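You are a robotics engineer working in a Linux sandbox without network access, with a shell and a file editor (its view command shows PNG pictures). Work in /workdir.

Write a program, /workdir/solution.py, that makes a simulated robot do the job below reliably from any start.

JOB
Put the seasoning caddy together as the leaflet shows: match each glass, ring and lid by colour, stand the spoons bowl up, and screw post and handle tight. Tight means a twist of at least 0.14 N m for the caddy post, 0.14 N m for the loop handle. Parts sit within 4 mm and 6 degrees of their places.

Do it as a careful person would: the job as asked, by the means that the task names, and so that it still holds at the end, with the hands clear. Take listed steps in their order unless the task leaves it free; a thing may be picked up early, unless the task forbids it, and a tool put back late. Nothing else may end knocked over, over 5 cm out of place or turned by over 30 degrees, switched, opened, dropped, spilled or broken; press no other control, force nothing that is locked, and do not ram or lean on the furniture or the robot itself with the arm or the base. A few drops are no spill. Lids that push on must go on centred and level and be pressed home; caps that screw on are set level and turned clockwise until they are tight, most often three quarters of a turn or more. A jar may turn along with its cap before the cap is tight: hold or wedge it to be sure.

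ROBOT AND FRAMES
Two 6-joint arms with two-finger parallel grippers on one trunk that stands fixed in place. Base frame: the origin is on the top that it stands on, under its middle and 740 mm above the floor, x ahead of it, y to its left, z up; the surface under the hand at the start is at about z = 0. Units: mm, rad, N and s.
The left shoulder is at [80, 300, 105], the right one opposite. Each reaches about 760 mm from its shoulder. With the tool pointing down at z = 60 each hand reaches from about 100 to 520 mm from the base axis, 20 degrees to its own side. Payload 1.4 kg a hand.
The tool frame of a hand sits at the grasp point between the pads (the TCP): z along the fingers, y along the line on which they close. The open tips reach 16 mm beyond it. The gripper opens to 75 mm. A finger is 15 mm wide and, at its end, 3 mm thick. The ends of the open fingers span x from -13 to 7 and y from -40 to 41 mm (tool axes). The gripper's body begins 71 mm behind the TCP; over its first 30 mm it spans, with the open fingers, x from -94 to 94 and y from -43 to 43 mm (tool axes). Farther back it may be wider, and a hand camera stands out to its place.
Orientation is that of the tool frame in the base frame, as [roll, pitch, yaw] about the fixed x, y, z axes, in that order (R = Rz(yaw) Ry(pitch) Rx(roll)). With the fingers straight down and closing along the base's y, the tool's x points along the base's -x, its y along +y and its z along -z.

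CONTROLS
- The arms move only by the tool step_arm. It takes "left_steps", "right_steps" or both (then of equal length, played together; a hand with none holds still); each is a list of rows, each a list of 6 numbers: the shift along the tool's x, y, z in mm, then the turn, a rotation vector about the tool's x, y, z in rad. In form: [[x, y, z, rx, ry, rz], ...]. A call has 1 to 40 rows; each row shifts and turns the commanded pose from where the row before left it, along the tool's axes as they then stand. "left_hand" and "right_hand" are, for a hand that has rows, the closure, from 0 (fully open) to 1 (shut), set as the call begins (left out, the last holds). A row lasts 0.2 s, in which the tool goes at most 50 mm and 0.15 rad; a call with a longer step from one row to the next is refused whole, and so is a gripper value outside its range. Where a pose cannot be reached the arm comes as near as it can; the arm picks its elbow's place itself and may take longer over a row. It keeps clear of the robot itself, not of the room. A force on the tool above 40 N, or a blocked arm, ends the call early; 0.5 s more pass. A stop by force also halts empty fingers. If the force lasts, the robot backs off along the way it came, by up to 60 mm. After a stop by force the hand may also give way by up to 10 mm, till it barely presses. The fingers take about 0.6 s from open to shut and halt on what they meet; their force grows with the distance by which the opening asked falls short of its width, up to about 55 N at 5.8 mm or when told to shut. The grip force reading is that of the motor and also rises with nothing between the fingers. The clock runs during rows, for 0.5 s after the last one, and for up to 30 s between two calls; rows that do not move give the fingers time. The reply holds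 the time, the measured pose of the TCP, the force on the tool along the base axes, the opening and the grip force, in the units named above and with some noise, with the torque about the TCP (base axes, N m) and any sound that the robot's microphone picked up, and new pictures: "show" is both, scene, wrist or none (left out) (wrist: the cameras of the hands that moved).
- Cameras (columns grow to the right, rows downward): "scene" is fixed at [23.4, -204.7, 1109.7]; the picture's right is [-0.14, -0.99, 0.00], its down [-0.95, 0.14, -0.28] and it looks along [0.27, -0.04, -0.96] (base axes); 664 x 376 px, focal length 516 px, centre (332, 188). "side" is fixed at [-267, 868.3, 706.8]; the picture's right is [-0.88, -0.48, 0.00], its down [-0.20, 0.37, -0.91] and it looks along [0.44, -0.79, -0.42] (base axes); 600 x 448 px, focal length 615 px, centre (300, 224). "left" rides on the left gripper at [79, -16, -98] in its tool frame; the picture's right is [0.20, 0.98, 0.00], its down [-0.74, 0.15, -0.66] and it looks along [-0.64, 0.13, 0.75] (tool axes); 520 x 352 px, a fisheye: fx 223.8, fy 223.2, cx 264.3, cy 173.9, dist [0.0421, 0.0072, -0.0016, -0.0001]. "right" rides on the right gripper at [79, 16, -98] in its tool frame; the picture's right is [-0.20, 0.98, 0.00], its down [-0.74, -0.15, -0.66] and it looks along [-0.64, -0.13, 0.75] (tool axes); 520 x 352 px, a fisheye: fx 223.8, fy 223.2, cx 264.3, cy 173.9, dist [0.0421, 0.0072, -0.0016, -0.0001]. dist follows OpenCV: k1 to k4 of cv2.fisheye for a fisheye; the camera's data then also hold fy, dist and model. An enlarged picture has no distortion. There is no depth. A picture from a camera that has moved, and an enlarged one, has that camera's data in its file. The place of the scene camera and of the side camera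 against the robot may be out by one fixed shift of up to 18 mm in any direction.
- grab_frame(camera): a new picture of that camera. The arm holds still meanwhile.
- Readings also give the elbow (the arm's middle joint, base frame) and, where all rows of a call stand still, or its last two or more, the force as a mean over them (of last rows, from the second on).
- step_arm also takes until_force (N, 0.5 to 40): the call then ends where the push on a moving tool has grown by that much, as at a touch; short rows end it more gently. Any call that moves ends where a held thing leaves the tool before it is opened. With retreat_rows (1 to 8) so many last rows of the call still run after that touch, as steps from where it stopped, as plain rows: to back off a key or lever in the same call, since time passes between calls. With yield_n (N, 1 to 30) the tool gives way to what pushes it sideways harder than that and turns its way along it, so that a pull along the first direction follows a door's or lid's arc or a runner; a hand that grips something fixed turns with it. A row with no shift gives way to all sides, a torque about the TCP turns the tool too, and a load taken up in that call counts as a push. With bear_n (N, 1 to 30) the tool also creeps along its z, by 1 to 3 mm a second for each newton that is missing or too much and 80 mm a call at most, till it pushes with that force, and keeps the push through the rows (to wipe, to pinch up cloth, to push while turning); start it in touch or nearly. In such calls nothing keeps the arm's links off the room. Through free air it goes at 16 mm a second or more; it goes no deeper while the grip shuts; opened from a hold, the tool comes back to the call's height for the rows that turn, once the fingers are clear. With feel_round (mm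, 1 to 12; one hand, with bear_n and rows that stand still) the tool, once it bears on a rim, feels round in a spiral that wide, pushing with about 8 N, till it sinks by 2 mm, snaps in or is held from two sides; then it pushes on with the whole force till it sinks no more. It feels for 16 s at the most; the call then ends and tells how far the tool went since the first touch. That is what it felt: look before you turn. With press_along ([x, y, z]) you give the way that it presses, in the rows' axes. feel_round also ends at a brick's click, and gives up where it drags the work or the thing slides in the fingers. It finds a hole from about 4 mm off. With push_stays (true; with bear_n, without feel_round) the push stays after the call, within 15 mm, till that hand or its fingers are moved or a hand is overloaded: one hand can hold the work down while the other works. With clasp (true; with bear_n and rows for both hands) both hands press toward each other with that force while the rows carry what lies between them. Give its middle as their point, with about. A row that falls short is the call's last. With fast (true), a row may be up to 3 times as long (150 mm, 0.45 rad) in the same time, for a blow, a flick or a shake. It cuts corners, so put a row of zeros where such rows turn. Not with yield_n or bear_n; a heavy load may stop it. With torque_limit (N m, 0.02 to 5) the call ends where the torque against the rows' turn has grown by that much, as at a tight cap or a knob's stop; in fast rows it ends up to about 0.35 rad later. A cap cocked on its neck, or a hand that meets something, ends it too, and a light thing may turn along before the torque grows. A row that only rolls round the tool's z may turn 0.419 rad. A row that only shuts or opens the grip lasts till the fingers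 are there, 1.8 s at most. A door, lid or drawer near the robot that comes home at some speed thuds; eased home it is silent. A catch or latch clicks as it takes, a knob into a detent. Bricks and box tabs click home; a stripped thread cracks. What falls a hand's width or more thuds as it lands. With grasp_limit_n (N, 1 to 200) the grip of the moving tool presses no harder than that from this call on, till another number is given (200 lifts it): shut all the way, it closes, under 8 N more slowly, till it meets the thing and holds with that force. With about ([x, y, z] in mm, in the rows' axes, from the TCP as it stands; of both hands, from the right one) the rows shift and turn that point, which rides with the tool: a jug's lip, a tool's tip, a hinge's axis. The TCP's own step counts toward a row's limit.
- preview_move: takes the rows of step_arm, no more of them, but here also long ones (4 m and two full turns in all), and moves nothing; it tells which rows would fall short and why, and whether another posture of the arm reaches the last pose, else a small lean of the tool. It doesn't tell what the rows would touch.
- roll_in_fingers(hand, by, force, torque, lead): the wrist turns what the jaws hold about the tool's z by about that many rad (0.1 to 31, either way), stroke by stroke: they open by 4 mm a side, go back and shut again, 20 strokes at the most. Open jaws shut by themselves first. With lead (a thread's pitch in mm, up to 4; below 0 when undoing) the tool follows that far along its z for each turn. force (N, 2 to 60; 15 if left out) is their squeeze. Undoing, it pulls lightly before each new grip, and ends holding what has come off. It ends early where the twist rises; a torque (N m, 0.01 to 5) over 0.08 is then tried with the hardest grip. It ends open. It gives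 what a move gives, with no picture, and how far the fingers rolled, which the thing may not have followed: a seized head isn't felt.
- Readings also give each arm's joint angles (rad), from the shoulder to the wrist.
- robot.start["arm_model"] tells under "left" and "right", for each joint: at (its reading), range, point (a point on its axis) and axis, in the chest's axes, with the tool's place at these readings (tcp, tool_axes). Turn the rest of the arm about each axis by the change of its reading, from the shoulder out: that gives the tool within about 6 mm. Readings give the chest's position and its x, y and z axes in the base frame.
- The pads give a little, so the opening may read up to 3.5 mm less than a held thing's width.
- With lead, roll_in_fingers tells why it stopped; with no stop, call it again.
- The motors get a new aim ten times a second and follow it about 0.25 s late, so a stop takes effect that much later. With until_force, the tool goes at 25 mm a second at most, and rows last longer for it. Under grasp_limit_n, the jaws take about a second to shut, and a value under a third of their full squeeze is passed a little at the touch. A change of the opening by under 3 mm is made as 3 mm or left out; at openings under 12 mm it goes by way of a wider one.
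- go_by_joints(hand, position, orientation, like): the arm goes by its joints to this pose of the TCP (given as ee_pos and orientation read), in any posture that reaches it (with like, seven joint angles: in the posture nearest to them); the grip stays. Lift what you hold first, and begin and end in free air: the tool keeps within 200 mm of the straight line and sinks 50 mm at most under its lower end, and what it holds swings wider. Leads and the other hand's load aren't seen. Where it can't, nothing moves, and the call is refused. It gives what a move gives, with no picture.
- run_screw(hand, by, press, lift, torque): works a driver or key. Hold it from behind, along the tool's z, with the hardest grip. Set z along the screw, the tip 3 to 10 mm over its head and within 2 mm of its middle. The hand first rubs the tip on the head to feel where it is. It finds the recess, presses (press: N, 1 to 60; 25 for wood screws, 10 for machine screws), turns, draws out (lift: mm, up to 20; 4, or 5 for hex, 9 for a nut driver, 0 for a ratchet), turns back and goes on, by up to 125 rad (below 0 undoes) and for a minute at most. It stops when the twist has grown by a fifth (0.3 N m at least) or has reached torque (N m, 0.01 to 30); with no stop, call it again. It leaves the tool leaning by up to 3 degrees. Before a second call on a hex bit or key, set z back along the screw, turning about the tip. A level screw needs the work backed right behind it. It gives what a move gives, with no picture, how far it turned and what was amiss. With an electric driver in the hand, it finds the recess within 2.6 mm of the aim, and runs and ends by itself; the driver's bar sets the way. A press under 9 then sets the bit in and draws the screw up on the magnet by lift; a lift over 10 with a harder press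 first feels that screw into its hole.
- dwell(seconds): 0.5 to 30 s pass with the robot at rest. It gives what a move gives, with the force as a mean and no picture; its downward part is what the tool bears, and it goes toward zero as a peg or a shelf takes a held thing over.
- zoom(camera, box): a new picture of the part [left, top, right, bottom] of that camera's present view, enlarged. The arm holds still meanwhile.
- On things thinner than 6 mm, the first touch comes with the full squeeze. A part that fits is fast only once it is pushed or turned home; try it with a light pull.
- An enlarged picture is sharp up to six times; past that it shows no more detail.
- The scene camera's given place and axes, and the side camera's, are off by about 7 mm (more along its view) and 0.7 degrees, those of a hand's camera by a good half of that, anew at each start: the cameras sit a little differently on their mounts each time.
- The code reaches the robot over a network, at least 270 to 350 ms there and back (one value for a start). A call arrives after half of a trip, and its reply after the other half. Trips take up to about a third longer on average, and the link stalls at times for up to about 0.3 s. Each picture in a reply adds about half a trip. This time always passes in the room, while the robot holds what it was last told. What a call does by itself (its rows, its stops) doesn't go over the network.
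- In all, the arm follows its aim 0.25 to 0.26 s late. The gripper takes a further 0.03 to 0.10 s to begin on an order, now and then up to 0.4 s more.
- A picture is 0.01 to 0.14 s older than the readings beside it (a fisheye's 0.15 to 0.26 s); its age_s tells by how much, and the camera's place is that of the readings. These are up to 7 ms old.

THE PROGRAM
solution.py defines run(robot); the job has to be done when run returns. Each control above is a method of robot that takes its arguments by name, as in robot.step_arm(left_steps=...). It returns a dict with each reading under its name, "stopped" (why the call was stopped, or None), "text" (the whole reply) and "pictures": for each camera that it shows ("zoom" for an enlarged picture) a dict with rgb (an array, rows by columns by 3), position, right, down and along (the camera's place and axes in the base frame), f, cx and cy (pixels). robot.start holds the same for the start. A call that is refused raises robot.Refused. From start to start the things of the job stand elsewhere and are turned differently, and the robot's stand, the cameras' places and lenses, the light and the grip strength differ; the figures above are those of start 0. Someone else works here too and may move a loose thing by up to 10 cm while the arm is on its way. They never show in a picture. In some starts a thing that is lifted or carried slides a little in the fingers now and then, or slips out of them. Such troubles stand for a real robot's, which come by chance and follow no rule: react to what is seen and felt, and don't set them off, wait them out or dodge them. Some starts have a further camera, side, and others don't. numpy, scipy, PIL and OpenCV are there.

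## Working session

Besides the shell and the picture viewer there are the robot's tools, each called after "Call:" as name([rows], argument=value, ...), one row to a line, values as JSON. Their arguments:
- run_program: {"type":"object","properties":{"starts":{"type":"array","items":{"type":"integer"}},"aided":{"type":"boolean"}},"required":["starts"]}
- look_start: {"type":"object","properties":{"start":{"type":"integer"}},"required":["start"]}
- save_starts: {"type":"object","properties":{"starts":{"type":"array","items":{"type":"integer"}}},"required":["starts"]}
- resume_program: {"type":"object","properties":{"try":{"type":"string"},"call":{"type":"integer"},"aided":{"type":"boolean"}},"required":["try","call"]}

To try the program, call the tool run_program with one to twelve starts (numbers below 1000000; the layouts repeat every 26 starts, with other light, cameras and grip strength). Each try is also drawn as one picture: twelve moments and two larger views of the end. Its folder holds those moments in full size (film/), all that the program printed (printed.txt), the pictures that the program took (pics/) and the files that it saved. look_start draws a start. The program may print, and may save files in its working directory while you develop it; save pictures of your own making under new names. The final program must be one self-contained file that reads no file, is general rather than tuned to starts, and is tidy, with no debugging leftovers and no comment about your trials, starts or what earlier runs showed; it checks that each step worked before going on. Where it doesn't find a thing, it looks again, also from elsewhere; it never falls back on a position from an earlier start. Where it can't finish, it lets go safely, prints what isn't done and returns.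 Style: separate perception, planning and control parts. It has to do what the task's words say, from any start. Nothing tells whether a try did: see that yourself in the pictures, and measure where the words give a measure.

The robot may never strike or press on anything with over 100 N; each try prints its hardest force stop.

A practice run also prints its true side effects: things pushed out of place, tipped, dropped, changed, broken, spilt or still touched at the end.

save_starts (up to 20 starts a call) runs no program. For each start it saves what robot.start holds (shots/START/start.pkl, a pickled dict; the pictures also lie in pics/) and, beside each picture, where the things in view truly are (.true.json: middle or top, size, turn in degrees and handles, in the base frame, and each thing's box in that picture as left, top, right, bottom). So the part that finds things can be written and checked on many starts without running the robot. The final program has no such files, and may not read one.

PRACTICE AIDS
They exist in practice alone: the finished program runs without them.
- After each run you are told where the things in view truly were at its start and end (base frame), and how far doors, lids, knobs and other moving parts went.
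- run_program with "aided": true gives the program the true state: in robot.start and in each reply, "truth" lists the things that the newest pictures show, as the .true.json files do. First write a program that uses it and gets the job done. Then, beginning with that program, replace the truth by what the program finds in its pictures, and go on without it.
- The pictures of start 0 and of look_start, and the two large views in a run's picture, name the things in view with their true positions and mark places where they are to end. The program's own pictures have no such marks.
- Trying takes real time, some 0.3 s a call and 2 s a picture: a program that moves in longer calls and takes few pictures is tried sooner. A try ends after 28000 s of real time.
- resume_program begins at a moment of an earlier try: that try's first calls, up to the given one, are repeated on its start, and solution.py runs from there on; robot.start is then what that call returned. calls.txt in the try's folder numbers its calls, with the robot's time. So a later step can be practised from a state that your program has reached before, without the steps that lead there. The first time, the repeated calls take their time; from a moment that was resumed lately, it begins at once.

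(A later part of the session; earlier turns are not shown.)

```bash
cd /workdir && ls -la && ls -la src exp && wc -l src/*
```

```text
total 168
drwxr-xr-x  9 agent agent  4096 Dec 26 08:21 .
drwxr-xr-x 22 root  root   4096 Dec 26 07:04 ..
-rw-r--r--  1 agent agent   598 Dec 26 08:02 build.py
-rw-r--r--  1 agent agent  2917 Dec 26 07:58 dev.py
-rw-r--r--  1 agent agent  6253 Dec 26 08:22 devhooks.py
drwxr-xr-x  2 agent agent  4096 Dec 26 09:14 exp
-rw-r--r--  1 agent agent   141 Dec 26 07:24 lg.py
-rwxr-xr-x  1 agent agent   201 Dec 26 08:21 lg.sh
-rw-r--r--  1 agent agent   592 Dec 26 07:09 mont.py
drwxr-xr-x  2 agent agent  4096 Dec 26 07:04 pics
drwxr-xr-x 30 agent agent  4096 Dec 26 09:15 runs
drwxr-xr-x 15 agent agent  4096 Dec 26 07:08 shots
-rw-r--r--  1 agent agent 98119 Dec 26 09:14 solution.py
drwxr-xr-x  2 agent agent  4096 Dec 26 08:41 src
drwxr-xr-x  3 agent agent  4096 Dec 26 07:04 start0
-rw-r--r--  1 agent agent   109 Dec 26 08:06 sub.py
drwxr-xr-x  3 agent agent  4096 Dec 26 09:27 tmp
exp:
total 80
drwxr-xr-x 2 agent agent 4096 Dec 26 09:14 .
drwxr-xr-x 9 agent agent 4096 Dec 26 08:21 ..
-rw-r--r-- 1 agent agent 5643 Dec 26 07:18 base.py
-rw-r--r-- 1 agent agent  549 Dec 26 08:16 e1.py
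-rw-r--r-- 1 agent agent  696 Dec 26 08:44 e2.py
-rw-r--r-- 1 agent agent  342 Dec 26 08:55 e3.py
-rw-r--r-- 1 agent agent 1019 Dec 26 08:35 e4.py
-rw-r--r-- 1 agent agent 2292 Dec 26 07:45 e5.py
-rw-r--r-- 1 agent agent  373 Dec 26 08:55 full.py
-rw-r--r-- 1 agent agent 1579 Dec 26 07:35 g2.py
-rw-r--r-- 1 agent agent 1533 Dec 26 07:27 g_frame.py
-rw-r--r-- 1 agent agent 2445 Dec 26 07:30 g_parts.py
-rw-r--r-- 1 agent agent 2563 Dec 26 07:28 k1.py
-rw-r--r-- 1 agent agent 1325 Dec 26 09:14 probe.py
-rw-r--r-- 1 agent agent  352 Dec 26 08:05 s0.py
-rw-r--r-- 1 agent agent  327 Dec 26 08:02 s1.py
-rw-r--r-- 1 agent agent 8610 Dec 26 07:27 vis0.py

src:
total 116
drwxr-xr-x 2 agent agent  4096 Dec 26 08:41 .
drwxr-xr-x 9 agent agent  4096 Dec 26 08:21 ..
-rw-r--r-- 1 agent agent  7663 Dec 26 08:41 10_geometry.py
-rw-r--r-- 1 agent agent 12686 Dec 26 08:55 20_shapes.py
-rw-r--r-- 1 agent agent 15980 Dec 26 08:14 30_vision.py
-rw-r--r-- 1 agent agent 20480 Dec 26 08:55 40_world.py
-rw-r--r-- 1 agent agent 20511 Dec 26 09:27 50_plan.py
-rw-r--r-- 1 agent agent  7154 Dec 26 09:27 60_control.py
-rw-r--r-- 1 agent agent 12502 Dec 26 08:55 70_job.py
  195 src/10_geometry.py
  243 src/20_shapes.py
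  315 src/30_vision.py
  400 src/40_world.py
  397 src/50_plan.py
  139 src/60_control.py
  250 src/70_job.py
 1939 total
```

```bash
cd /workdir && cat src/00* src/10* src/20*
```

```text
"""Assembles the seasoning caddy: ring frame, post, glasses, lids, loop handle, spoons.

Perception  fits 3-D models of the parts to picture edges and keeps one joint estimate of the
            parts' poses and of the errors of arms and cameras.
Planning    chooses arm, grasp and path by reach and clearance.
Control     moves the soft arms accurately, grips, presses and turns.
Job         goes through the leaflet's steps and checks each of them.

Units are mm, rad, N and N m. Poses are 4 x 4 matrices in the base frame.
"""
import copy
import itertools
import math
from dataclasses import dataclass, field

import cv2
import numpy as np
from scipy.spatial import ConvexHull
from scipy.spatial.transform import Rotation

# ======================================================================================
# Geometry and kinematics
# ======================================================================================

DEG = math.pi / 180
HANDS = ("left", "right")


class Trouble(Exception):
    """A step did not work out; the message says what was seen or felt."""


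def norm(vectors):
    return np.linalg.norm(vectors, axis=-1)


def unit(vectors):
    return vectors / (norm(vectors)[..., None] + 1e-12)


def wrap(angle, period=2 * math.pi):
    return (angle + period / 2) % period - period / 2


def shift(x=0.0, y=0.0, z=0.0):
    pose = np.tile(np.eye(4), np.broadcast(x, y, z).shape + (1, 1))
    pose[..., 0, 3], pose[..., 1, 3], pose[..., 2, 3] = x, y, z
    return pose


def turn(axis, angle):
    """Rotation about the axis "x", "y" or "z"; the angle may be an array."""
    i, j = {"x": (1, 2), "y": (2, 0), "z": (0, 1)}[axis]
    pose = np.tile(np.eye(4), np.shape(angle) + (1, 1))
    pose[..., i, i] = pose[..., j, j] = np.cos(angle)
    pose[..., j, i] = np.sin(angle)
    pose[..., i, j] = -np.sin(angle)
    return pose


def twist(step):
    """Pose of a six-number step: a shift, then a rotation vector."""
    step = np.asarray(step, float)
    pose = shift(step[..., 0], step[..., 1], step[..., 2])
    pose[..., :3, :3] = Rotation.from_rotvec(step[..., 3:]).as_matrix()
    return pose


def inverse(pose):
    return np.linalg.inv(pose)


def step_between(start, end):
    """The six-number step, in the axes of start, that leads to end."""
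    relative = inverse(start) @ end
    return np.r_[relative[:3, 3], Rotation.from_matrix(relative[:3, :3]).as_rotvec()]


def blend(start, end, share):
    return start @ twist(step_between(start, end) * share)


def apply(pose, points):
    return np.asarray(points, float) @ np.swapaxes(pose[..., :3, :3], -1, -2) + (
        pose[:3, 3] if pose.ndim == 2 else pose[..., None, :3, 3])


def adjoint(pose):
    """Carries a small step from the pose's own axes to those of its parent."""
    matrix = np.kron(np.eye(2), pose[:3, :3])
    matrix[:3, 3:] = np.cross(pose[:3, 3], pose[:3, :3], axisb=0, axisc=0)
    return matrix


def yaw_of(pose):
    return math.atan2(pose[1, 0], pose[0, 0])


def slant_of(pose):
    """Angle between the pose's z axis and the vertical."""
    return math.acos(np.clip(pose[2, 2], -1, 1))


def upright(pose):
    return shift(*pose[:3, 3]) @ turn("z", yaw_of(pose))


POINTING_DOWN = np.diag([-1.0, 1.0, -1.0, 1.0])


def attitude(heading, tilt=0.0, lean=0.0):
    """Tool orientation. Heading runs from the camera to the fingers, tilt swings the fingers
    that way from straight down, and lean swings them sideways."""
    return turn("z", heading) @ turn("y", -np.asarray(tilt)) @ turn("x", lean) @ POINTING_DOWN


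class Kinematics:
    """One six-joint arm: swivel, shoulder, elbow, wrist pitch, wrist lean and roll."""

    UPPER_ARM, FOREARM, WRIST = 264.0, np.array([245.0, 0.0, 60.0]), 74.0
    TOOL = shift(-44.0, 0.0, -166.3) @ POINTING_DOWN
    LOW = np.array([-2.583, -1.536, 0.035, -1.536, 0.035, -2.059])
    HIGH = np.array([3.019, 2.059, 3.054, 1.536, 3.107, 2.059])

    def __init__(self, hand):
        self.sign = -1 if hand == "left" else 1
        self.base = np.array([60.0, -300.0 * self.sign, 105.0])

    def links(self, joints):
        """Poses at the six joints and, last, of the tool."""
        q = np.moveaxis(np.asarray(joints, float), -1, 0)
        steps = (shift(*self.base) @ turn("z", self.sign * q[0]),
                 shift(20.0) @ turn("y", q[1]),
                 shift(z=self.UPPER_ARM) @ turn("y", q[2] - math.pi / 2),
                 shift(*self.FOREARM) @ turn("y", q[3] - math.pi / 2),
                 shift(z=-self.WRIST) @ turn("x", -self.sign * (q[4] - math.pi / 2)),
                 turn("z", -self.sign * q[5]),
                 self.TOOL)
        return list(itertools.accumulate(steps, np.matmul))

    def tool(self, joints):
        return self.links(joints)[-1]

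    def axes(self, joints):
        """A point on each joint's axis, the axes' directions, and the tool pose."""
        links = self.links(joints)
        directions = [self.sign * links[0][:3, 2], *(link[:3, 1] for link in links[1:4]),
                      -self.sign * links[4][:3, 0], -self.sign * links[5][:3, 2]]
        return np.array([link[:3, 3] for link in links[:6]]), np.array(directions), links[6]

    def joints(self, tool):
        """Joint angles for tool poses; a pose out of reach gives a stretched elbow."""
        wrist = tool @ inverse(self.TOOL)
        x, y, z = np.moveaxis(wrist[..., :3, 3] - self.base, -1, 0)
        swivel = np.arctan2(y, x)
        rest = turn("z", -swivel) @ wrist
        pitch = np.arctan2(rest[..., 0, 2], rest[..., 2, 2])
        lean = -np.arcsin(np.clip(rest[..., 1, 2], -1, 1))
        roll = np.arctan2(rest[..., 1, 0], rest[..., 1, 1])
        out = np.hypot(x, y) - 20.0 + self.WRIST * np.sin(pitch)
        up = z + self.WRIST * np.cos(pitch)
        span, upper, fore = np.hypot(out, up), self.UPPER_ARM, norm(self.FOREARM)
        spread = np.arccos(np.clip((upper**2 + span**2 - fore**2) / (2 * upper * span), -1, 1))
        shoulder = np.arctan2(out, up) - spread
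        forearm = math.atan2(self.FOREARM[2], self.FOREARM[0]) - np.arctan2(
            up - upper * np.cos(shoulder), out - upper * np.sin(shoulder))
        return np.stack([self.sign * swivel, shoulder, forearm - shoulder + math.pi / 2,
                         pitch - forearm + math.pi / 2, math.pi / 2 - self.sign * lean,
                         -self.sign * roll], axis=-1)

    def margin(self, joints):
        """How far the joints are from their nearest limit, a nearly straight elbow included."""
        low = self.LOW + [0, 0, 0.45, 0, 0, 0]
        return np.minimum(joints - low, self.HIGH - joints).min(axis=-1)

    def reachable(self, tool, margin):
        """The poses, with the joints held back from their limits by a margin."""
        return self.tool(np.clip(self.joints(tool), self.LOW + margin, self.HIGH - margin))

    def weight_torques(self, joints, payload):
        """Torque of the arm's own weight and of a payload (kg) about each joint."""
        points, directions, tool = self.axes(joints)
        masses = np.array([1.2, 1.0, 0.45, 0.4, 0.8, payload])
        centres = np.array([points[1:3].mean(0), points[2:4].mean(0), points[3], points[4],
                            apply(tool, [-35, 0, -100]), tool[:3, 3]])
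        return np.array([
            np.cross(centres[first:] - point, [0, 0, -0.00981]) @ direction @ masses[first:]
            for first, point, direction in zip((0, 0, 1, 2, 4, 4), points, directions)])

    def bearing(self, place):
        """Direction from the arm's base to a place."""
        return math.atan2(place[1] - self.base[1], place[0] - self.base[0])


KINEMATICS = {hand: Kinematics(hand) for hand in HANDS}


# ======================================================================================
# Models of the parts
# ======================================================================================

# Materials; from STEEL on their colour is too changeable to vouch for an edge.
(TABLE, WOOD, RED, GREEN, YELLOW, WHITE, HOLE, HAND,
 STEEL, CHILLI, SUGAR, VINEGAR, FISH_SAUCE, MIRROR) = MATERIALS = range(14)
COLOURS = {"red": RED, "white": WHITE, "green": GREEN, "yellow": YELLOW}
FILLINGS = {RED: CHILLI, WHITE: SUGAR, GREEN: VINEGAR, YELLOW: FISH_SAUCE}


class Lathe:
    """A solid of revolution. The profile runs up the outside and holds (radius, height,
    material up to the next point); frame places the solid's axes in the part."""

    def __init__(self, profile, frame=np.eye(4), squash=1.0):
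        self.rigid = frame
        self.frame = frame @ np.diag([1.0, squash, 1.0, 1.0])
        self.to_own = inverse(self.frame)
        corners = np.array([point[:2] for point in profile], float)
        self.start, self.end = corners[:-1], corners[1:]
        self.materials = np.array([point[2] for point in profile[:-1]])
        self.low, self.high = np.minimum(self.start, self.end), np.maximum(self.start, self.end)

    def cast(self, eye, rays):
        """Where each ray first meets the solid, in ray lengths, and the material there."""
        x, y, z = apply(self.to_own, eye)
        dx, dy, dz = (rays @ self.to_own[:3, :3].T).T[:, :, None]
        widening, rise = (self.end - self.start).T
        flat = np.abs(rise) < 1e-6
        slope = widening / np.where(flat, 1.0, rise)
        radius = self.start[:, 0] + slope * (z - self.start[:, 1])
        a = dx**2 + dy**2 - (slope * dz)**2
        b = dx * x + dy * y - radius * slope * dz
        with np.errstate(all="ignore"):
            root = np.sqrt(b**2 - a * (x**2 + y**2 - radius**2))
            depth = (self.start[:, 1] - z) / dz
            reach = np.hypot(x + depth * dx, y + depth * dy)
            hit = flat & (depth > 0) & (reach >= self.low[:, 0]) & (reach <= self.high[:, 0])
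            depth = np.where(hit, depth, np.inf)
            for other in ((-b - root) / a, (-b + root) / a):
                height = z + other * dz
                hit = ~flat & (other > 0) & (height >= self.low[:, 1]) & (height <= self.high[:, 1])
                depth = np.where(hit & (other < depth), other, depth)
        return depth.min(axis=1), self.materials[depth.argmin(axis=1)]

    def outline(self, eye, spacing):
        """Points and tangents of the lines that may show as edges from the eye."""
        eye = apply(self.to_own, eye)
        widening, rise = (self.end - self.start).T
        points, tangents = [], []
        for k, (radius, height) in enumerate(self.start):
            if radius > 0:
                angle = np.linspace(0, 2 * math.pi, max(12, int(6.3 * radius / spacing)), False)
                cos, sin = np.cos(angle), np.sin(angle)
                facing = [rise[n] * (eye[0] * cos + eye[1] * sin - radius)
                          > widening[n] * (eye[2] - height) for n in (k - 1, k)]
                border = self.materials[k - 1] != self.materials[k]
                shows = (facing[0] != facing[1]) | (border & facing[0])
                points.append(np.c_[radius * cos, radius * sin, height + 0 * cos][shows])
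                tangents.append(np.c_[-sin, cos, 0 * cos][shows])
            if abs(rise[k]) > 1e-6:
                slope = widening[k] / rise[k]
                cosine = (radius + slope * (eye[2] - height)) / (norm(eye[:2]) + 1e-9)
                count = round(abs(rise[k]) / spacing) if abs(cosine) < 1 else 0
                for side in (-1, 1) if count else ():
                    angle = math.atan2(eye[1], eye[0]) + side * math.acos(cosine)
                    out = np.array([math.cos(angle), math.sin(angle), 0.0])
                    along = slope * out + [0, 0, 1]
                    points.append(radius * out + [0, 0, height]
                                  + np.outer((np.arange(count) + 0.5) / count * rise[k], along))
                    tangents.append(np.tile(along, (count, 1)))
        return apply(self.frame, np.vstack(points)), np.vstack(tangents) @ self.frame[:3, :3].T

    def surface(self):
        """Points spread over the surface, and their materials."""
        points, materials = [], []
        for start, end, material in zip(self.start, self.end, self.materials):
            count = math.ceil(norm(end - start) / 12)
            for share in (np.arange(count) + 0.5) / count:
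                radius, height = start + share * (end - start)
                angle = np.linspace(0, 2 * math.pi, int(np.clip(radius / 1.8, 3, 16)), False)
                points += [(radius * math.cos(a), radius * math.sin(a), height) for a in angle]
                materials += [material] * len(angle)
        return apply(self.frame, points), np.array(materials)

    def distance(self, points):
        """Distance to the solid, taken as a stack of full discs."""
        own = apply(inverse(self.rigid), points)
        radius, height = norm(own[:, :2])[:, None], own[:, 2:]
        walls = self.end[:, 1] > self.start[:, 1]
        out = radius - self.high[walls, 0]
        beyond = np.maximum(self.low[walls, 1] - height, height - self.high[walls, 1])
        return np.where((out > 0) & (beyond > 0), np.hypot(out, beyond),
                        np.maximum(out, beyond)).min(axis=1)


class Block:
    """A convex solid of one material, given by its corners."""

    def __init__(self, corners, material):
        self.corners, self.material = np.array(corners, float), material
        hull = ConvexHull(self.corners)
        self.planes, self.faces = hull.equations, hull.simplices
        self.creases = [(face, other, *np.intersect1d(self.faces[face], self.faces[other]))
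                        for face, others in enumerate(hull.neighbors)
                        for other in others if other > face]

    def cast(self, eye, rays):
        closing = rays @ self.planes[:, :3].T
        with np.errstate(all="ignore"):
            depth = -(self.planes @ np.r_[eye, 1]) / closing
        enter = np.where(closing < 0, depth, 0).max(axis=1)
        leave = np.where(closing > 0, depth, np.inf).min(axis=1)
        return np.where(enter < leave, enter, np.inf), np.full(len(rays), self.material)

    def outline(self, eye, spacing):
        facing = self.planes @ np.r_[eye, 1] > 0
        points, tangents = [np.empty((0, 3))], [np.empty((0, 3))]
        for face, other, first, last in self.creases:
            if facing[face] != facing[other]:
                along = self.corners[last] - self.corners[first]
                count = math.ceil(norm(along) / spacing)
                points.append(self.corners[first]
                              + np.outer((np.arange(count) + 0.5) / count, along))
                tangents.append(np.tile(unit(along), (count, 1)))
        return np.vstack(points), np.vstack(tangents)

    def surface(self):
        shares = np.array([(a, b, 9 - a - b) for a in (1, 4, 7) for b in (1, 4, 7) if a + b < 9])
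        points = (shares / 9 @ self.corners[self.faces]).reshape(-1, 3)
        return points, np.full(len(points), self.material)

    def distance(self, points):
        return (points @ self.planes[:, :3].T + self.planes[:, 3]).max(axis=1)


class Shape:
    """A rigid part made of several solids."""

    def __init__(self, *solids):
        self.solids = solids
        surfaces = [solid.surface() for solid in solids]
        self.points, self.materials = (np.concatenate(column) for column in zip(*surfaces))
        extent = np.vstack([self.points] + [s.corners for s in solids if isinstance(s, Block)])
        self.centre = (extent.min(axis=0) + extent.max(axis=0)) / 2
        self.radius = norm(extent - self.centre).max() + 3

    def cast(self, eye, rays):
        depth, material = np.full(len(rays), np.inf), np.full(len(rays), TABLE)
        near = np.flatnonzero(norm(np.cross(unit(rays), self.centre - eye)) < self.radius)
        for solid in self.solids if len(near) else ():
            own_depth, own_material = solid.cast(eye, rays[near])
            closer = own_depth < depth[near]
            depth[near[closer]], material[near[closer]] = own_depth[closer], own_material[closer]
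        return depth, material

    def outline(self, eye, spacing):
        lines = [solid.outline(eye, spacing) for solid in self.solids]
        return (np.vstack(column) for column in zip(*lines))

    def distance(self, points):
        return np.min([solid.distance(points) for solid in self.solids], axis=0)


def box(length, width, height, material):
    return Block(list(itertools.product((-length / 2, length / 2), (-width / 2, width / 2),
                                        (0, height))), material)


def ring_solid(colour, place):
    corners = [(28.6, 24), (33, 24), (33, 36), (30.3, 36), (28.6, 34.3), (28.6, 24)]
    return Lathe([(*corner, colour) for corner in corners], shift(*place))


def tube_solid(place):
    return Lathe([(0, 0, MIRROR), (10.5, 0, MIRROR), (10.5, 38, WHITE), (6.5, 38, WHITE),
                  (5, 36.3, HOLE), (5, 3, HOLE), (0, 3, HOLE)], shift(*place))


def glass_shape(colour):
    filling = FILLINGS[colour]
    return Shape(Lathe([(0, 8.2, filling), (22.4, 8.2, filling), (24.4, 57, filling),
                        (0, 57, filling)]),
                 Lathe([(26.9, 59.2, colour), (27.3, 59.2, colour), (27.3, 73.8, colour),
                        (26.9, 73.8, colour), (26.9, 59.2, colour)]))


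def lid_shape(colour):
    corners = [(0, 0), (23, 0), (23, 7), (28.5, 7), (28.5, 10), (9.5, 16), (9.5, 27), (7.5, 29),
               (0, 29)]
    return Shape(Lathe([(*corner, colour) for corner in corners]))


def fingers_shape(opening):
    """Both fingers in tool axes, as slices that are each convex."""
    solids = []
    for side in (-1, 1):
        sections = [[(x, side * (opening / 2 + y), z)
                     for x, y in ((near, 0), (far, 0), (far, thin), (near, thick))]
                    for z, near, far, thick, thin in FINGER]
        solids += [Block(lower + upper, HAND) for lower, upper in zip(sections, sections[1:])]
    return Shape(*solids)


# Cross-sections of a finger: z, x of its camera side and far side, thickness at these two.
FINGER = ((16, 6.5, -6.4, 2.8, 2), (-8, 6.5, -23.6, 7, 2), (-34, 6.5, -42.5, 16.6, 2.5),
          (-56, 6.5, -92, 25, 8))
GRIP_POINT = np.array([1.0, 0.0, 13.0])
PALM = Shape(Block(list(itertools.product((-94, 8), (-62, 62), (-90, -54))), HAND))

FOOT_TOP, STUD_TOP, HUB_TOP, TUBE_TOP, RING_TOP = 16.0, 80.0, 52.0, 38.0, 36.0
GLASS_TOP, PLUG_DEPTH, POST_SHOULDER, POST_TOP, LOOP_CENTRE = 76.0, 7.0, 52.0, 64.0, 47.0
STAND_TOP, STAND_PLACE, RACK_TOP, RACK_FLOOR, TUBE_FLOOR = 12.0, 47.5, 32.0, 5.0, 3.0
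RINGS = {"red": (33, 33), "white": (33, -33), "green": (-33, 33), "yellow": (-33, -33)}
TUBES = ((64, 0), (0, 64), (0, -64), (-64, 0))
RACK_HOLES, THREAD_PITCH = (-90, -30, 30, 90), 1.25

FOOT = Shape(Lathe([(0, 0, WOOD), (86.8, 0, WOOD), (86.8, 13.6, WOOD), (84.3, FOOT_TOP, WOOD),
                    (3.9, FOOT_TOP, MIRROR), (3.9, 68, STEEL), (3.9, 79, STEEL),
                    (3, STUD_TOP, STEEL), (0, STUD_TOP, STEEL)]))
FRAME = Shape(*(ring_solid(COLOURS[colour], place) for colour, place in RINGS.items()),
              *(tube_solid(place) for place in TUBES),
              Lathe([(4.4, 0, MIRROR), (13.5, 0, MIRROR), (13.5, HUB_TOP, WHITE),
                     (4.4, HUB_TOP, HOLE), (4.4, 0, HOLE)]))
POST = Shape(Lathe([(0, 0, MIRROR), (10.85, 0, MIRROR), (10.85, 49.5, MIRROR),
                    (9.3, POST_SHOULDER, STEEL), (3.9, POST_SHOULDER, MIRROR), (3.9, 63, MIRROR),
                    (3, POST_TOP, STEEL), (0, POST_TOP, STEEL)]))
HANDLE = Shape(Lathe([(0, 0, MIRROR), (10.9, 0, MIRROR), (10.9, 14, STEEL), (6.9, 21, STEEL),
                      (0, 21, STEEL)]),
               Lathe([(24.4 + 4.5 * math.cos(a), 4.5 * math.sin(a), STEEL)
                      for a in np.linspace(0, 2 * math.pi, 17)],
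                     shift(z=LOOP_CENTRE) @ turn("x", math.pi / 2), squash=1.02))
SPOON = Shape(Lathe([(0, 0, WOOD), (4.35, 0, WOOD), (4.35, 69, WOOD), (2, 70, MIRROR),
                     (2, 85, MIRROR), (0, 85, MIRROR)]),
              Lathe([(11 * math.sin(a), 99.3 - 15.8 * math.cos(a), MIRROR)
                     for a in np.linspace(0, math.pi, 13)], squash=0.26))
STAND = Shape(box(178, 75, STAND_TOP, WOOD))
RACK = Shape(box(234, 60, RACK_TOP, WOOD))
LEAFLET = Shape(Block([(x + back, y, z) for x, z in ((0, 0), (147, 266)) for y in (-209, 209)
                       for back in (0, 3)], WHITE))cat: 'src/00*': No such file or directory
```

```bash
cd /workdir && cat src/30*
```

```text
# ======================================================================================
# Perception: pictures, and models fitted to their edges
# ======================================================================================

def soft(value, width):
    """Smooth step from 0 to 1 where the value passes zero."""
    return 0.5 + 0.5 * np.tanh(value / (2 * width))


def sample(image, pixels):
    pixels = np.asarray(pixels, np.float32) - 0.5
    return cv2.remap(image, pixels, None, cv2.INTER_LINEAR, borderMode=cv2.BORDER_REPLICATE)


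def colour_tones(rgb):
    """Redness, blueness and brightness, each as a logarithm."""
    red, green, blue = cv2.split(np.log(rgb + np.float32(8)))
    return np.dstack([red - green, blue - green, green])


def table_tone(rgb, otherwise=(-0.28, 0.0, 4.85)):
    """Colour tone of the blue-green table, which serves as the picture's white balance."""
    tones = colour_tones(rgb[::3, ::3].astype(np.float32)).reshape(-1, 3)
    table = tones[(tones[:, 0] < -0.12) & (tones[:, 0] > -0.6) & (np.abs(tones[:, 1]) < 0.17)]
    return np.median(table, axis=0) if len(table) > 0.06 * len(tones) else np.array(otherwise)


def material_maps(rgb, table):
    """For each material, how well each pixel's colour fits it."""
    red, blue, bright = cv2.split((colour_tones(rgb) - table).astype(np.float32))
    maps = np.zeros((len(MATERIALS),) + red.shape, np.float32)
    grey = soft(red - 0.12, 0.03) * soft(0.44 - red, 0.04) * soft(0.16 - np.abs(blue), 0.04)
    maps[TABLE] = soft(0.13 - np.abs(red), 0.03) * soft(0.15 - np.abs(blue), 0.04)
    maps[WOOD] = (soft(red - 0.33, 0.04) * soft(1.05 - red, 0.06) * soft(-blue - 0.1, 0.03)
                  * soft(blue + 0.58, 0.05))
    maps[RED] = soft(red - 0.7, 0.1) * soft(blue + 0.2, 0.05)
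    maps[GREEN] = soft(0.05 - red, 0.05) * soft(-blue - 0.22, 0.05)
    maps[YELLOW] = soft(red - 0.2, 0.05) * soft(-blue - 0.55, 0.07) * soft(0.8 - red, 0.06)
    maps[WHITE] = maps[STEEL] = maps[SUGAR] = grey * soft(bright - 0.12, 0.07)
    maps[CHILLI] = soft(red - 0.55, 0.05) * soft(-blue - 0.31, 0.03) * soft(-bright - 0.15, 0.07)
    maps[VINEGAR] = soft(0.33 - red, 0.04) * soft(red + 0.15, 0.06) * soft(-blue - 0.2, 0.04)
    maps[FISH_SAUCE] = (soft(red - 0.34, 0.02) * soft(1.0 - red, 0.06) * soft(blue + 0.31, 0.03)
                        * soft(-bright, 0.07))
    maps[HOLE] = soft(-bright - 0.75, 0.1)
    maps[HAND] = grey * soft(-bright, 0.07)
    return maps


class Lens:
    """Pinhole or fisheye projection from camera axes to pixels."""

    def __init__(self, focal, centre, size, distortion=None):
        self.focal, self.centre = np.array(focal, float), np.array(centre, float)
        self.size, self.distortion = np.array(size), distortion

    @classmethod
    def of(cls, picture):
        return cls((picture["f"], picture.get("fy", picture["f"])), (picture["cx"], picture["cy"]),
                   picture["rgb"].shape[1::-1], picture.get("dist"))

    def project(self, points):
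        if self.distortion is None:
            return points[..., :2] / np.maximum(points[..., 2:], 1e-3) * self.focal + self.centre
        across = norm(points[..., :2]) + 1e-9
        angle = np.arctan2(across, points[..., 2])
        bent = angle * np.polyval([*self.distortion[::-1], 1], angle**2)
        return points[..., :2] * (bent / across)[..., None] * self.focal + self.centre

    def shows(self, pixels, border=3):
        return ((pixels > border) & (pixels < self.size - border)).all(axis=-1)


class View:
    """A picture, prepared for finding edges between materials."""

    def __init__(self, rgb, lens, table):
        self.rgb, self.lens, self.table = rgb, lens, table
        self.smooth = cv2.GaussianBlur(rgb.astype(np.float32), (0, 0), 0.8)
        self.stack = np.vstack(material_maps(self.smooth, table))

    def reduced(self, factor):
        if factor == 1:
            return self
        rgb = cv2.resize(self.rgb, None, fx=1 / factor, fy=1 / factor, interpolation=cv2.INTER_AREA)
        lens = Lens(self.lens.focal / factor, self.lens.centre / factor, rgb.shape[1::-1],
                    self.lens.distortion)
        return View(rgb, lens, self.table)

    def without(self, scene):
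        """A copy that is blind to the colours of these (shape, pose in camera axes) pairs."""
        keep = np.ones(self.rgb.shape[:2], np.uint8)
        for shape, pose in scene:
            points = apply(pose, shape.points * 1.1 - shape.centre * 0.1)
            if points[:, 2].min() > 20:
                cv2.fillConvexPoly(keep, cv2.convexHull(self.lens.project(points).astype(np.int32)), 0)
        view = copy.copy(self)
        view.stack = self.stack * np.tile(keep, (len(MATERIALS), 1))
        return view

    def likeness(self, materials, pixels):
        """How much the pixels (one row for each material given) look like that material."""
        pixels = np.clip(pixels, 1, self.lens.size - 1)
        pixels[..., 1] += materials[:, None] * self.lens.size[1]
        return sample(self.stack, pixels)

    def evidence(self, edges, pixels, reach):
        """Colour contrast across the edges at the pixels (a row for each edge), and the
        agreement, from 0 to 1, of the colours on its two sides with the model."""
        normal = edges.normals[:, None].astype(np.float32)
        pixels = pixels.astype(np.float32)
        contrast = norm(sample(self.smooth, pixels + reach * normal)
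                        - sample(self.smooth, pixels - reach * normal))
        before, after = pixels - 2.5 * normal, pixels + 2.5 * normal
        inner = self.likeness(edges.inner, before) * (1 - self.likeness(edges.inner, after))
        outer = self.likeness(edges.outer, after) * (1 - self.likeness(edges.outer, before))
        vague = ((edges.inner >= STEEL) | (edges.inner == edges.outer))[:, None]
        trust = np.where(vague | (edges.outer != TABLE)[:, None], 0.7, 0.25)
        agreement = np.maximum(np.maximum(inner, trust * outer), np.where(vague, 0.3, 0.03))
        return contrast, agreement * self.lens.shows(pixels)


def paste_tile(mosaic, lens, picture):
    """Draws an enlarged picture into a mosaic of the same camera, at the mosaic's brightness."""
    own = Lens.of(picture)
    scale = lens.focal / own.focal
    matrix = np.c_[np.diag(scale), lens.centre - 0.5 - scale * (own.centre - 0.5)]
    size = tuple(int(side) for side in lens.size)
    tile = cv2.warpAffine(picture["rgb"], matrix, size, borderMode=cv2.BORDER_REPLICATE)
    inside = cv2.warpAffine(np.ones(own.size[::-1], np.float32), matrix, size) > 0.99
    gain = np.median(mosaic[inside]) / max(np.median(tile[inside]), 1)
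    mosaic[inside] = np.clip(tile[inside] * gain, 0, 255)


@dataclass
class Edges:
    """Points on a part's visible edges, with the materials on their two sides."""
    points: np.ndarray
    pixels: np.ndarray
    normals: np.ndarray
    inner: np.ndarray
    outer: np.ndarray


def cast_rays(scene, rays):
    """Nearest hit of camera rays on (shape, pose in camera axes) pairs."""
    depth, material = np.full(len(rays), np.inf), np.full(len(rays), TABLE)
    for shape, pose in scene:
        own_depth, own_material = shape.cast(-pose[:3, 3] @ pose[:3, :3], rays @ pose[:3, :3])
        material = np.where(own_depth < depth, own_material, material)
        depth = np.minimum(depth, own_depth)
    return depth, material


def visible_edges(lens, shape, pose, scene, spacing=4.0):
    """The edges that a part at this pose (camera axes) shows among the other things."""
    pixel_size = norm(apply(pose, shape.centre)) / lens.focal[0]
    points, tangents = shape.outline(inverse(pose)[:3, 3], spacing * pixel_size)
    rays = apply(pose, points)
    inside = lens.shows(lens.project(rays)) & (rays[:, 2] > 0)
    points, rays, tangents = points[inside], rays[inside], tangents[inside] @ pose[:3, :3].T
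    aside = unit(np.cross(tangents, rays)) * norm(rays)[:, None] / lens.focal[0]
    level = 1 - 0.7 / norm(rays)
    (depth_a, material_a), (depth_b, material_b) = (
        cast_rays([(shape, pose)], rays + sign * aside) for sign in (1, -1))
    flip = depth_a < depth_b
    aside[flip] *= -1
    inner, outer = np.where(flip, material_a, material_b), np.where(flip, material_b, material_a)
    far = np.maximum(depth_a, depth_b)
    keep = np.flatnonzero((far > level) & (inner != outer))
    behind, background = cast_rays(scene, rays[keep] + 2 * aside[keep])
    outer[keep] = np.where(behind < far[keep], background, outer[keep])
    covered = np.minimum(behind, cast_rays(scene, rays[keep] - 2 * aside[keep])[0])
    keep = keep[covered > level[keep] - 3 / norm(rays[keep])]
    pixels = lens.project(rays[keep])
    normals = unit(lens.project(rays[keep] + 0.01 * tangents[keep]) - pixels) @ [[0, -1], [1, 0]]
    normals *= np.sign(((lens.project(rays[keep] + aside[keep]) - pixels) * normals).sum(1))[:, None]
    return Edges(points[keep], pixels, normals, inner[keep], outer[keep])


def edge_motion(lens, edges, pose):
    """How far each edge moves along its normal for a small step of the part."""
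    moved = lens.project(apply(pose @ twist(np.eye(6) * 1e-4), edges.points))
    return ((moved - edges.pixels) * edges.normals).sum(axis=-1).T / 1e-4


@dataclass
class Fit:
    """What one picture says of a part's pose in camera axes.

    quality is the share of the model's edges that were found. information and pull describe
    the measurement alone, as a Gaussian over steps from the fitted pose."""
    pose: np.ndarray
    quality: float = 0.0
    information: np.ndarray = None
    pull: np.ndarray = None


def rough_fit(view, shape, pose, covariance, scene):
    """Tries many poses drawn from the expected spread and closes in on the best one."""
    random = np.random.default_rng(0)
    root = np.linalg.cholesky(covariance)
    best = np.zeros((1, 6))
    for count, spread in ((5000, 1.5), (2000, 0.35), (1000, 0.12)):
        centre = pose @ twist(root @ best[0])
        edges = visible_edges(view.lens, shape, centre, scene, spacing=3.0)
        if len(edges.points) < 8:
            return centre
        few = random.permutation(len(edges.points))[:110]
        edges = Edges(*(column[few] for column in vars(edges).values()))
        draws = best[random.integers(len(best), size=count)] + spread * random.normal(size=(count, 6))
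        draws[:len(best)] = best
        pixels = view.lens.project(apply(pose @ twist(draws @ root.T), edges.points))
        contrast, agreement = view.evidence(edges, pixels.swapaxes(0, 1), 1.5)
        score = (agreement * contrast / (contrast + 25)).mean(axis=0)
        best = draws[np.argsort(0.01 * score.max() * (draws**2).sum(axis=1) - score)[:12]]
    return pose @ twist(root @ best[0])


def match_edges(view, edges, tolerance):
    """Offset along its normal to the picture edge that suits each model edge, and its weight."""
    offsets = np.arange(-2.5 * tolerance - 1, 2.5 * tolerance + 1.01, 0.5)
    pixels = edges.pixels[:, None] + edges.normals[:, None] * offsets[:, None]
    contrast, agreement = view.evidence(edges, pixels, 0.5)
    before, here, after = contrast[:, :-2], contrast[:, 1:-1], contrast[:, 2:]
    peak = (here >= before) & (here > after)
    exact = offsets[1:-1] + 0.25 * peak * (before - after) / np.minimum(
        before - 2 * here + after, -1e-6)
    weight = peak * agreement[:, 1:-1] * here / (here + 12) * np.exp(-0.5 * (exact / tolerance)**2)
    rows, best = np.arange(len(weight)), weight.argmax(axis=1)
    return exact[rows, best], weight[rows, best]


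def fit_shape(view, shape, expected, covariance, scene):
    """Fits a part's model to the picture, near its expected pose (camera axes).

    A seventh unknown swells the outline evenly, so that blur does not pass for nearness."""
    edges = visible_edges(view.lens, shape, expected, scene)
    if len(edges.points) < 12:
        return Fit(expected)
    motion = edge_motion(view.lens, edges, expected)
    spread = math.sqrt(np.einsum("ij,jk,ik->i", motion, covariance, motion).max())
    pose, tolerance = expected, max(2.0, 1.5 * spread)
    if spread > 3:
        size = shape.radius * view.lens.focal[0] / norm(apply(expected, shape.centre))
        factor = int(np.clip(min(size / 45, spread / 4), 1, 4))
        pose = rough_fit(view.reduced(factor), shape, expected, covariance, scene)
        tolerance = 2.0 + 1.5 * factor
    prior = np.zeros((7, 7))
    prior[:6, :6], prior[6, 6] = np.linalg.inv(covariance), 1 / 0.35**2
    for tolerance in np.geomspace(tolerance, 1.3, 3 + int(tolerance / 2.5)):
        edges = visible_edges(view.lens, shape, pose, scene)
        if len(edges.points) < 12:
            return Fit(expected)
        offsets, weights = match_edges(view, edges, tolerance)
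        motion = np.c_[edge_motion(view.lens, edges, pose), np.ones(len(offsets))]
        noise = (0.25 * tolerance)**2 * max(1.0, weights.sum() / 25)
        strayed, step = np.r_[step_between(expected, pose), 0], np.zeros(7)
        for _ in range(6):
            misfit = offsets - motion @ step
            weighted = motion.T * weights / (1 + (misfit / (0.4 * tolerance))**2) / noise
            step = np.linalg.solve(weighted @ motion + prior, weighted @ offsets - prior @ strayed)
        pose = pose @ twist(step[:6])
    needed = np.where((edges.inner >= STEEL) | (edges.inner == edges.outer), 0.06, 0.1)
    quality = np.mean((weights > needed) & (np.abs(misfit) < 1.0))
    joint = weighted @ motion
    information = joint[:6, :6] - np.outer(joint[6, :6], joint[6, :6]) / (joint[6, 6] + prior[6, 6])
    return Fit(pose, quality, information, weighted[:6] @ (offsets - motion @ step))


def colour_agreement(view, shape, pose, scene):
    """How well the colours in the picture suit a part at this pose (camera axes), 0 to 1."""
    rays = apply(pose, shape.points)
    pixels = view.lens.project(rays)
    depth, materials = cast_rays([(shape, pose)], rays)
    seen = (view.lens.shows(pixels) & (depth < cast_rays(scene, rays)[0])
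            & ~np.isin(materials, (HOLE, MIRROR)))
    return view.likeness(materials[seen], pixels[seen, None]).mean() if seen.any() else 0.0


def colour_candidates(view, camera, shape, rests, area, count):
    """Places where the colours suit the part lying in one of the rest poses.

    area is (x_min, x_max, y_min, y_max). Gives up to count poses, the likeliest first."""
    random = np.random.default_rng(0)
    known = np.flatnonzero(~np.isin(shape.materials, (HOLE, MIRROR)))
    known = known[np.resize(random.permutation(len(known)), 48)]
    stride = float(np.clip(shape.radius / 8, 4, 16))
    places = np.mgrid[area[0]:area[1]:stride, area[2]:area[3]:stride, 0:1].reshape(3, -1).T
    to_camera = inverse(camera)
    places = places[view.lens.shows(view.lens.project(apply(to_camera, places)))]
    materials, scores = shape.materials[known], []
    if not len(places):
        return []
    offsets = (places @ to_camera[:3, :3].T).astype(np.float32)

    def likeness(points):
        points = apply(to_camera, points).astype(np.float32)
        return np.concatenate([
            view.likeness(materials, view.lens.project(points[:, None] + part)).mean(axis=0)
            for part in np.array_split(offsets, len(offsets) // 20000 + 1)])

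    for rest in rests:
        core, centre = apply(rest, shape.points[known]), apply(rest, shape.centre)
        outward = unit((core - centre) * [1, 1, 0])
        extent = ((apply(rest, shape.points) - centre) @ outward.T).max(axis=0)
        halo = core + outward * (extent + 14 - ((core - centre) * outward).sum(axis=1))[:, None]
        scores.append(likeness(core) - 0.8 * likeness(halo))
    score, best_rest, found = np.max(scores, axis=0), np.argmax(scores, axis=0), []
    while len(found) < count and score.max() > 0.04:
        best = score.argmax()
        found.append(shift(*places[best]) @ rests[best_rest[best]])
        score[norm(places - places[best]) < max(25.0, 0.5 * shape.radius)] = 0
    return found
```

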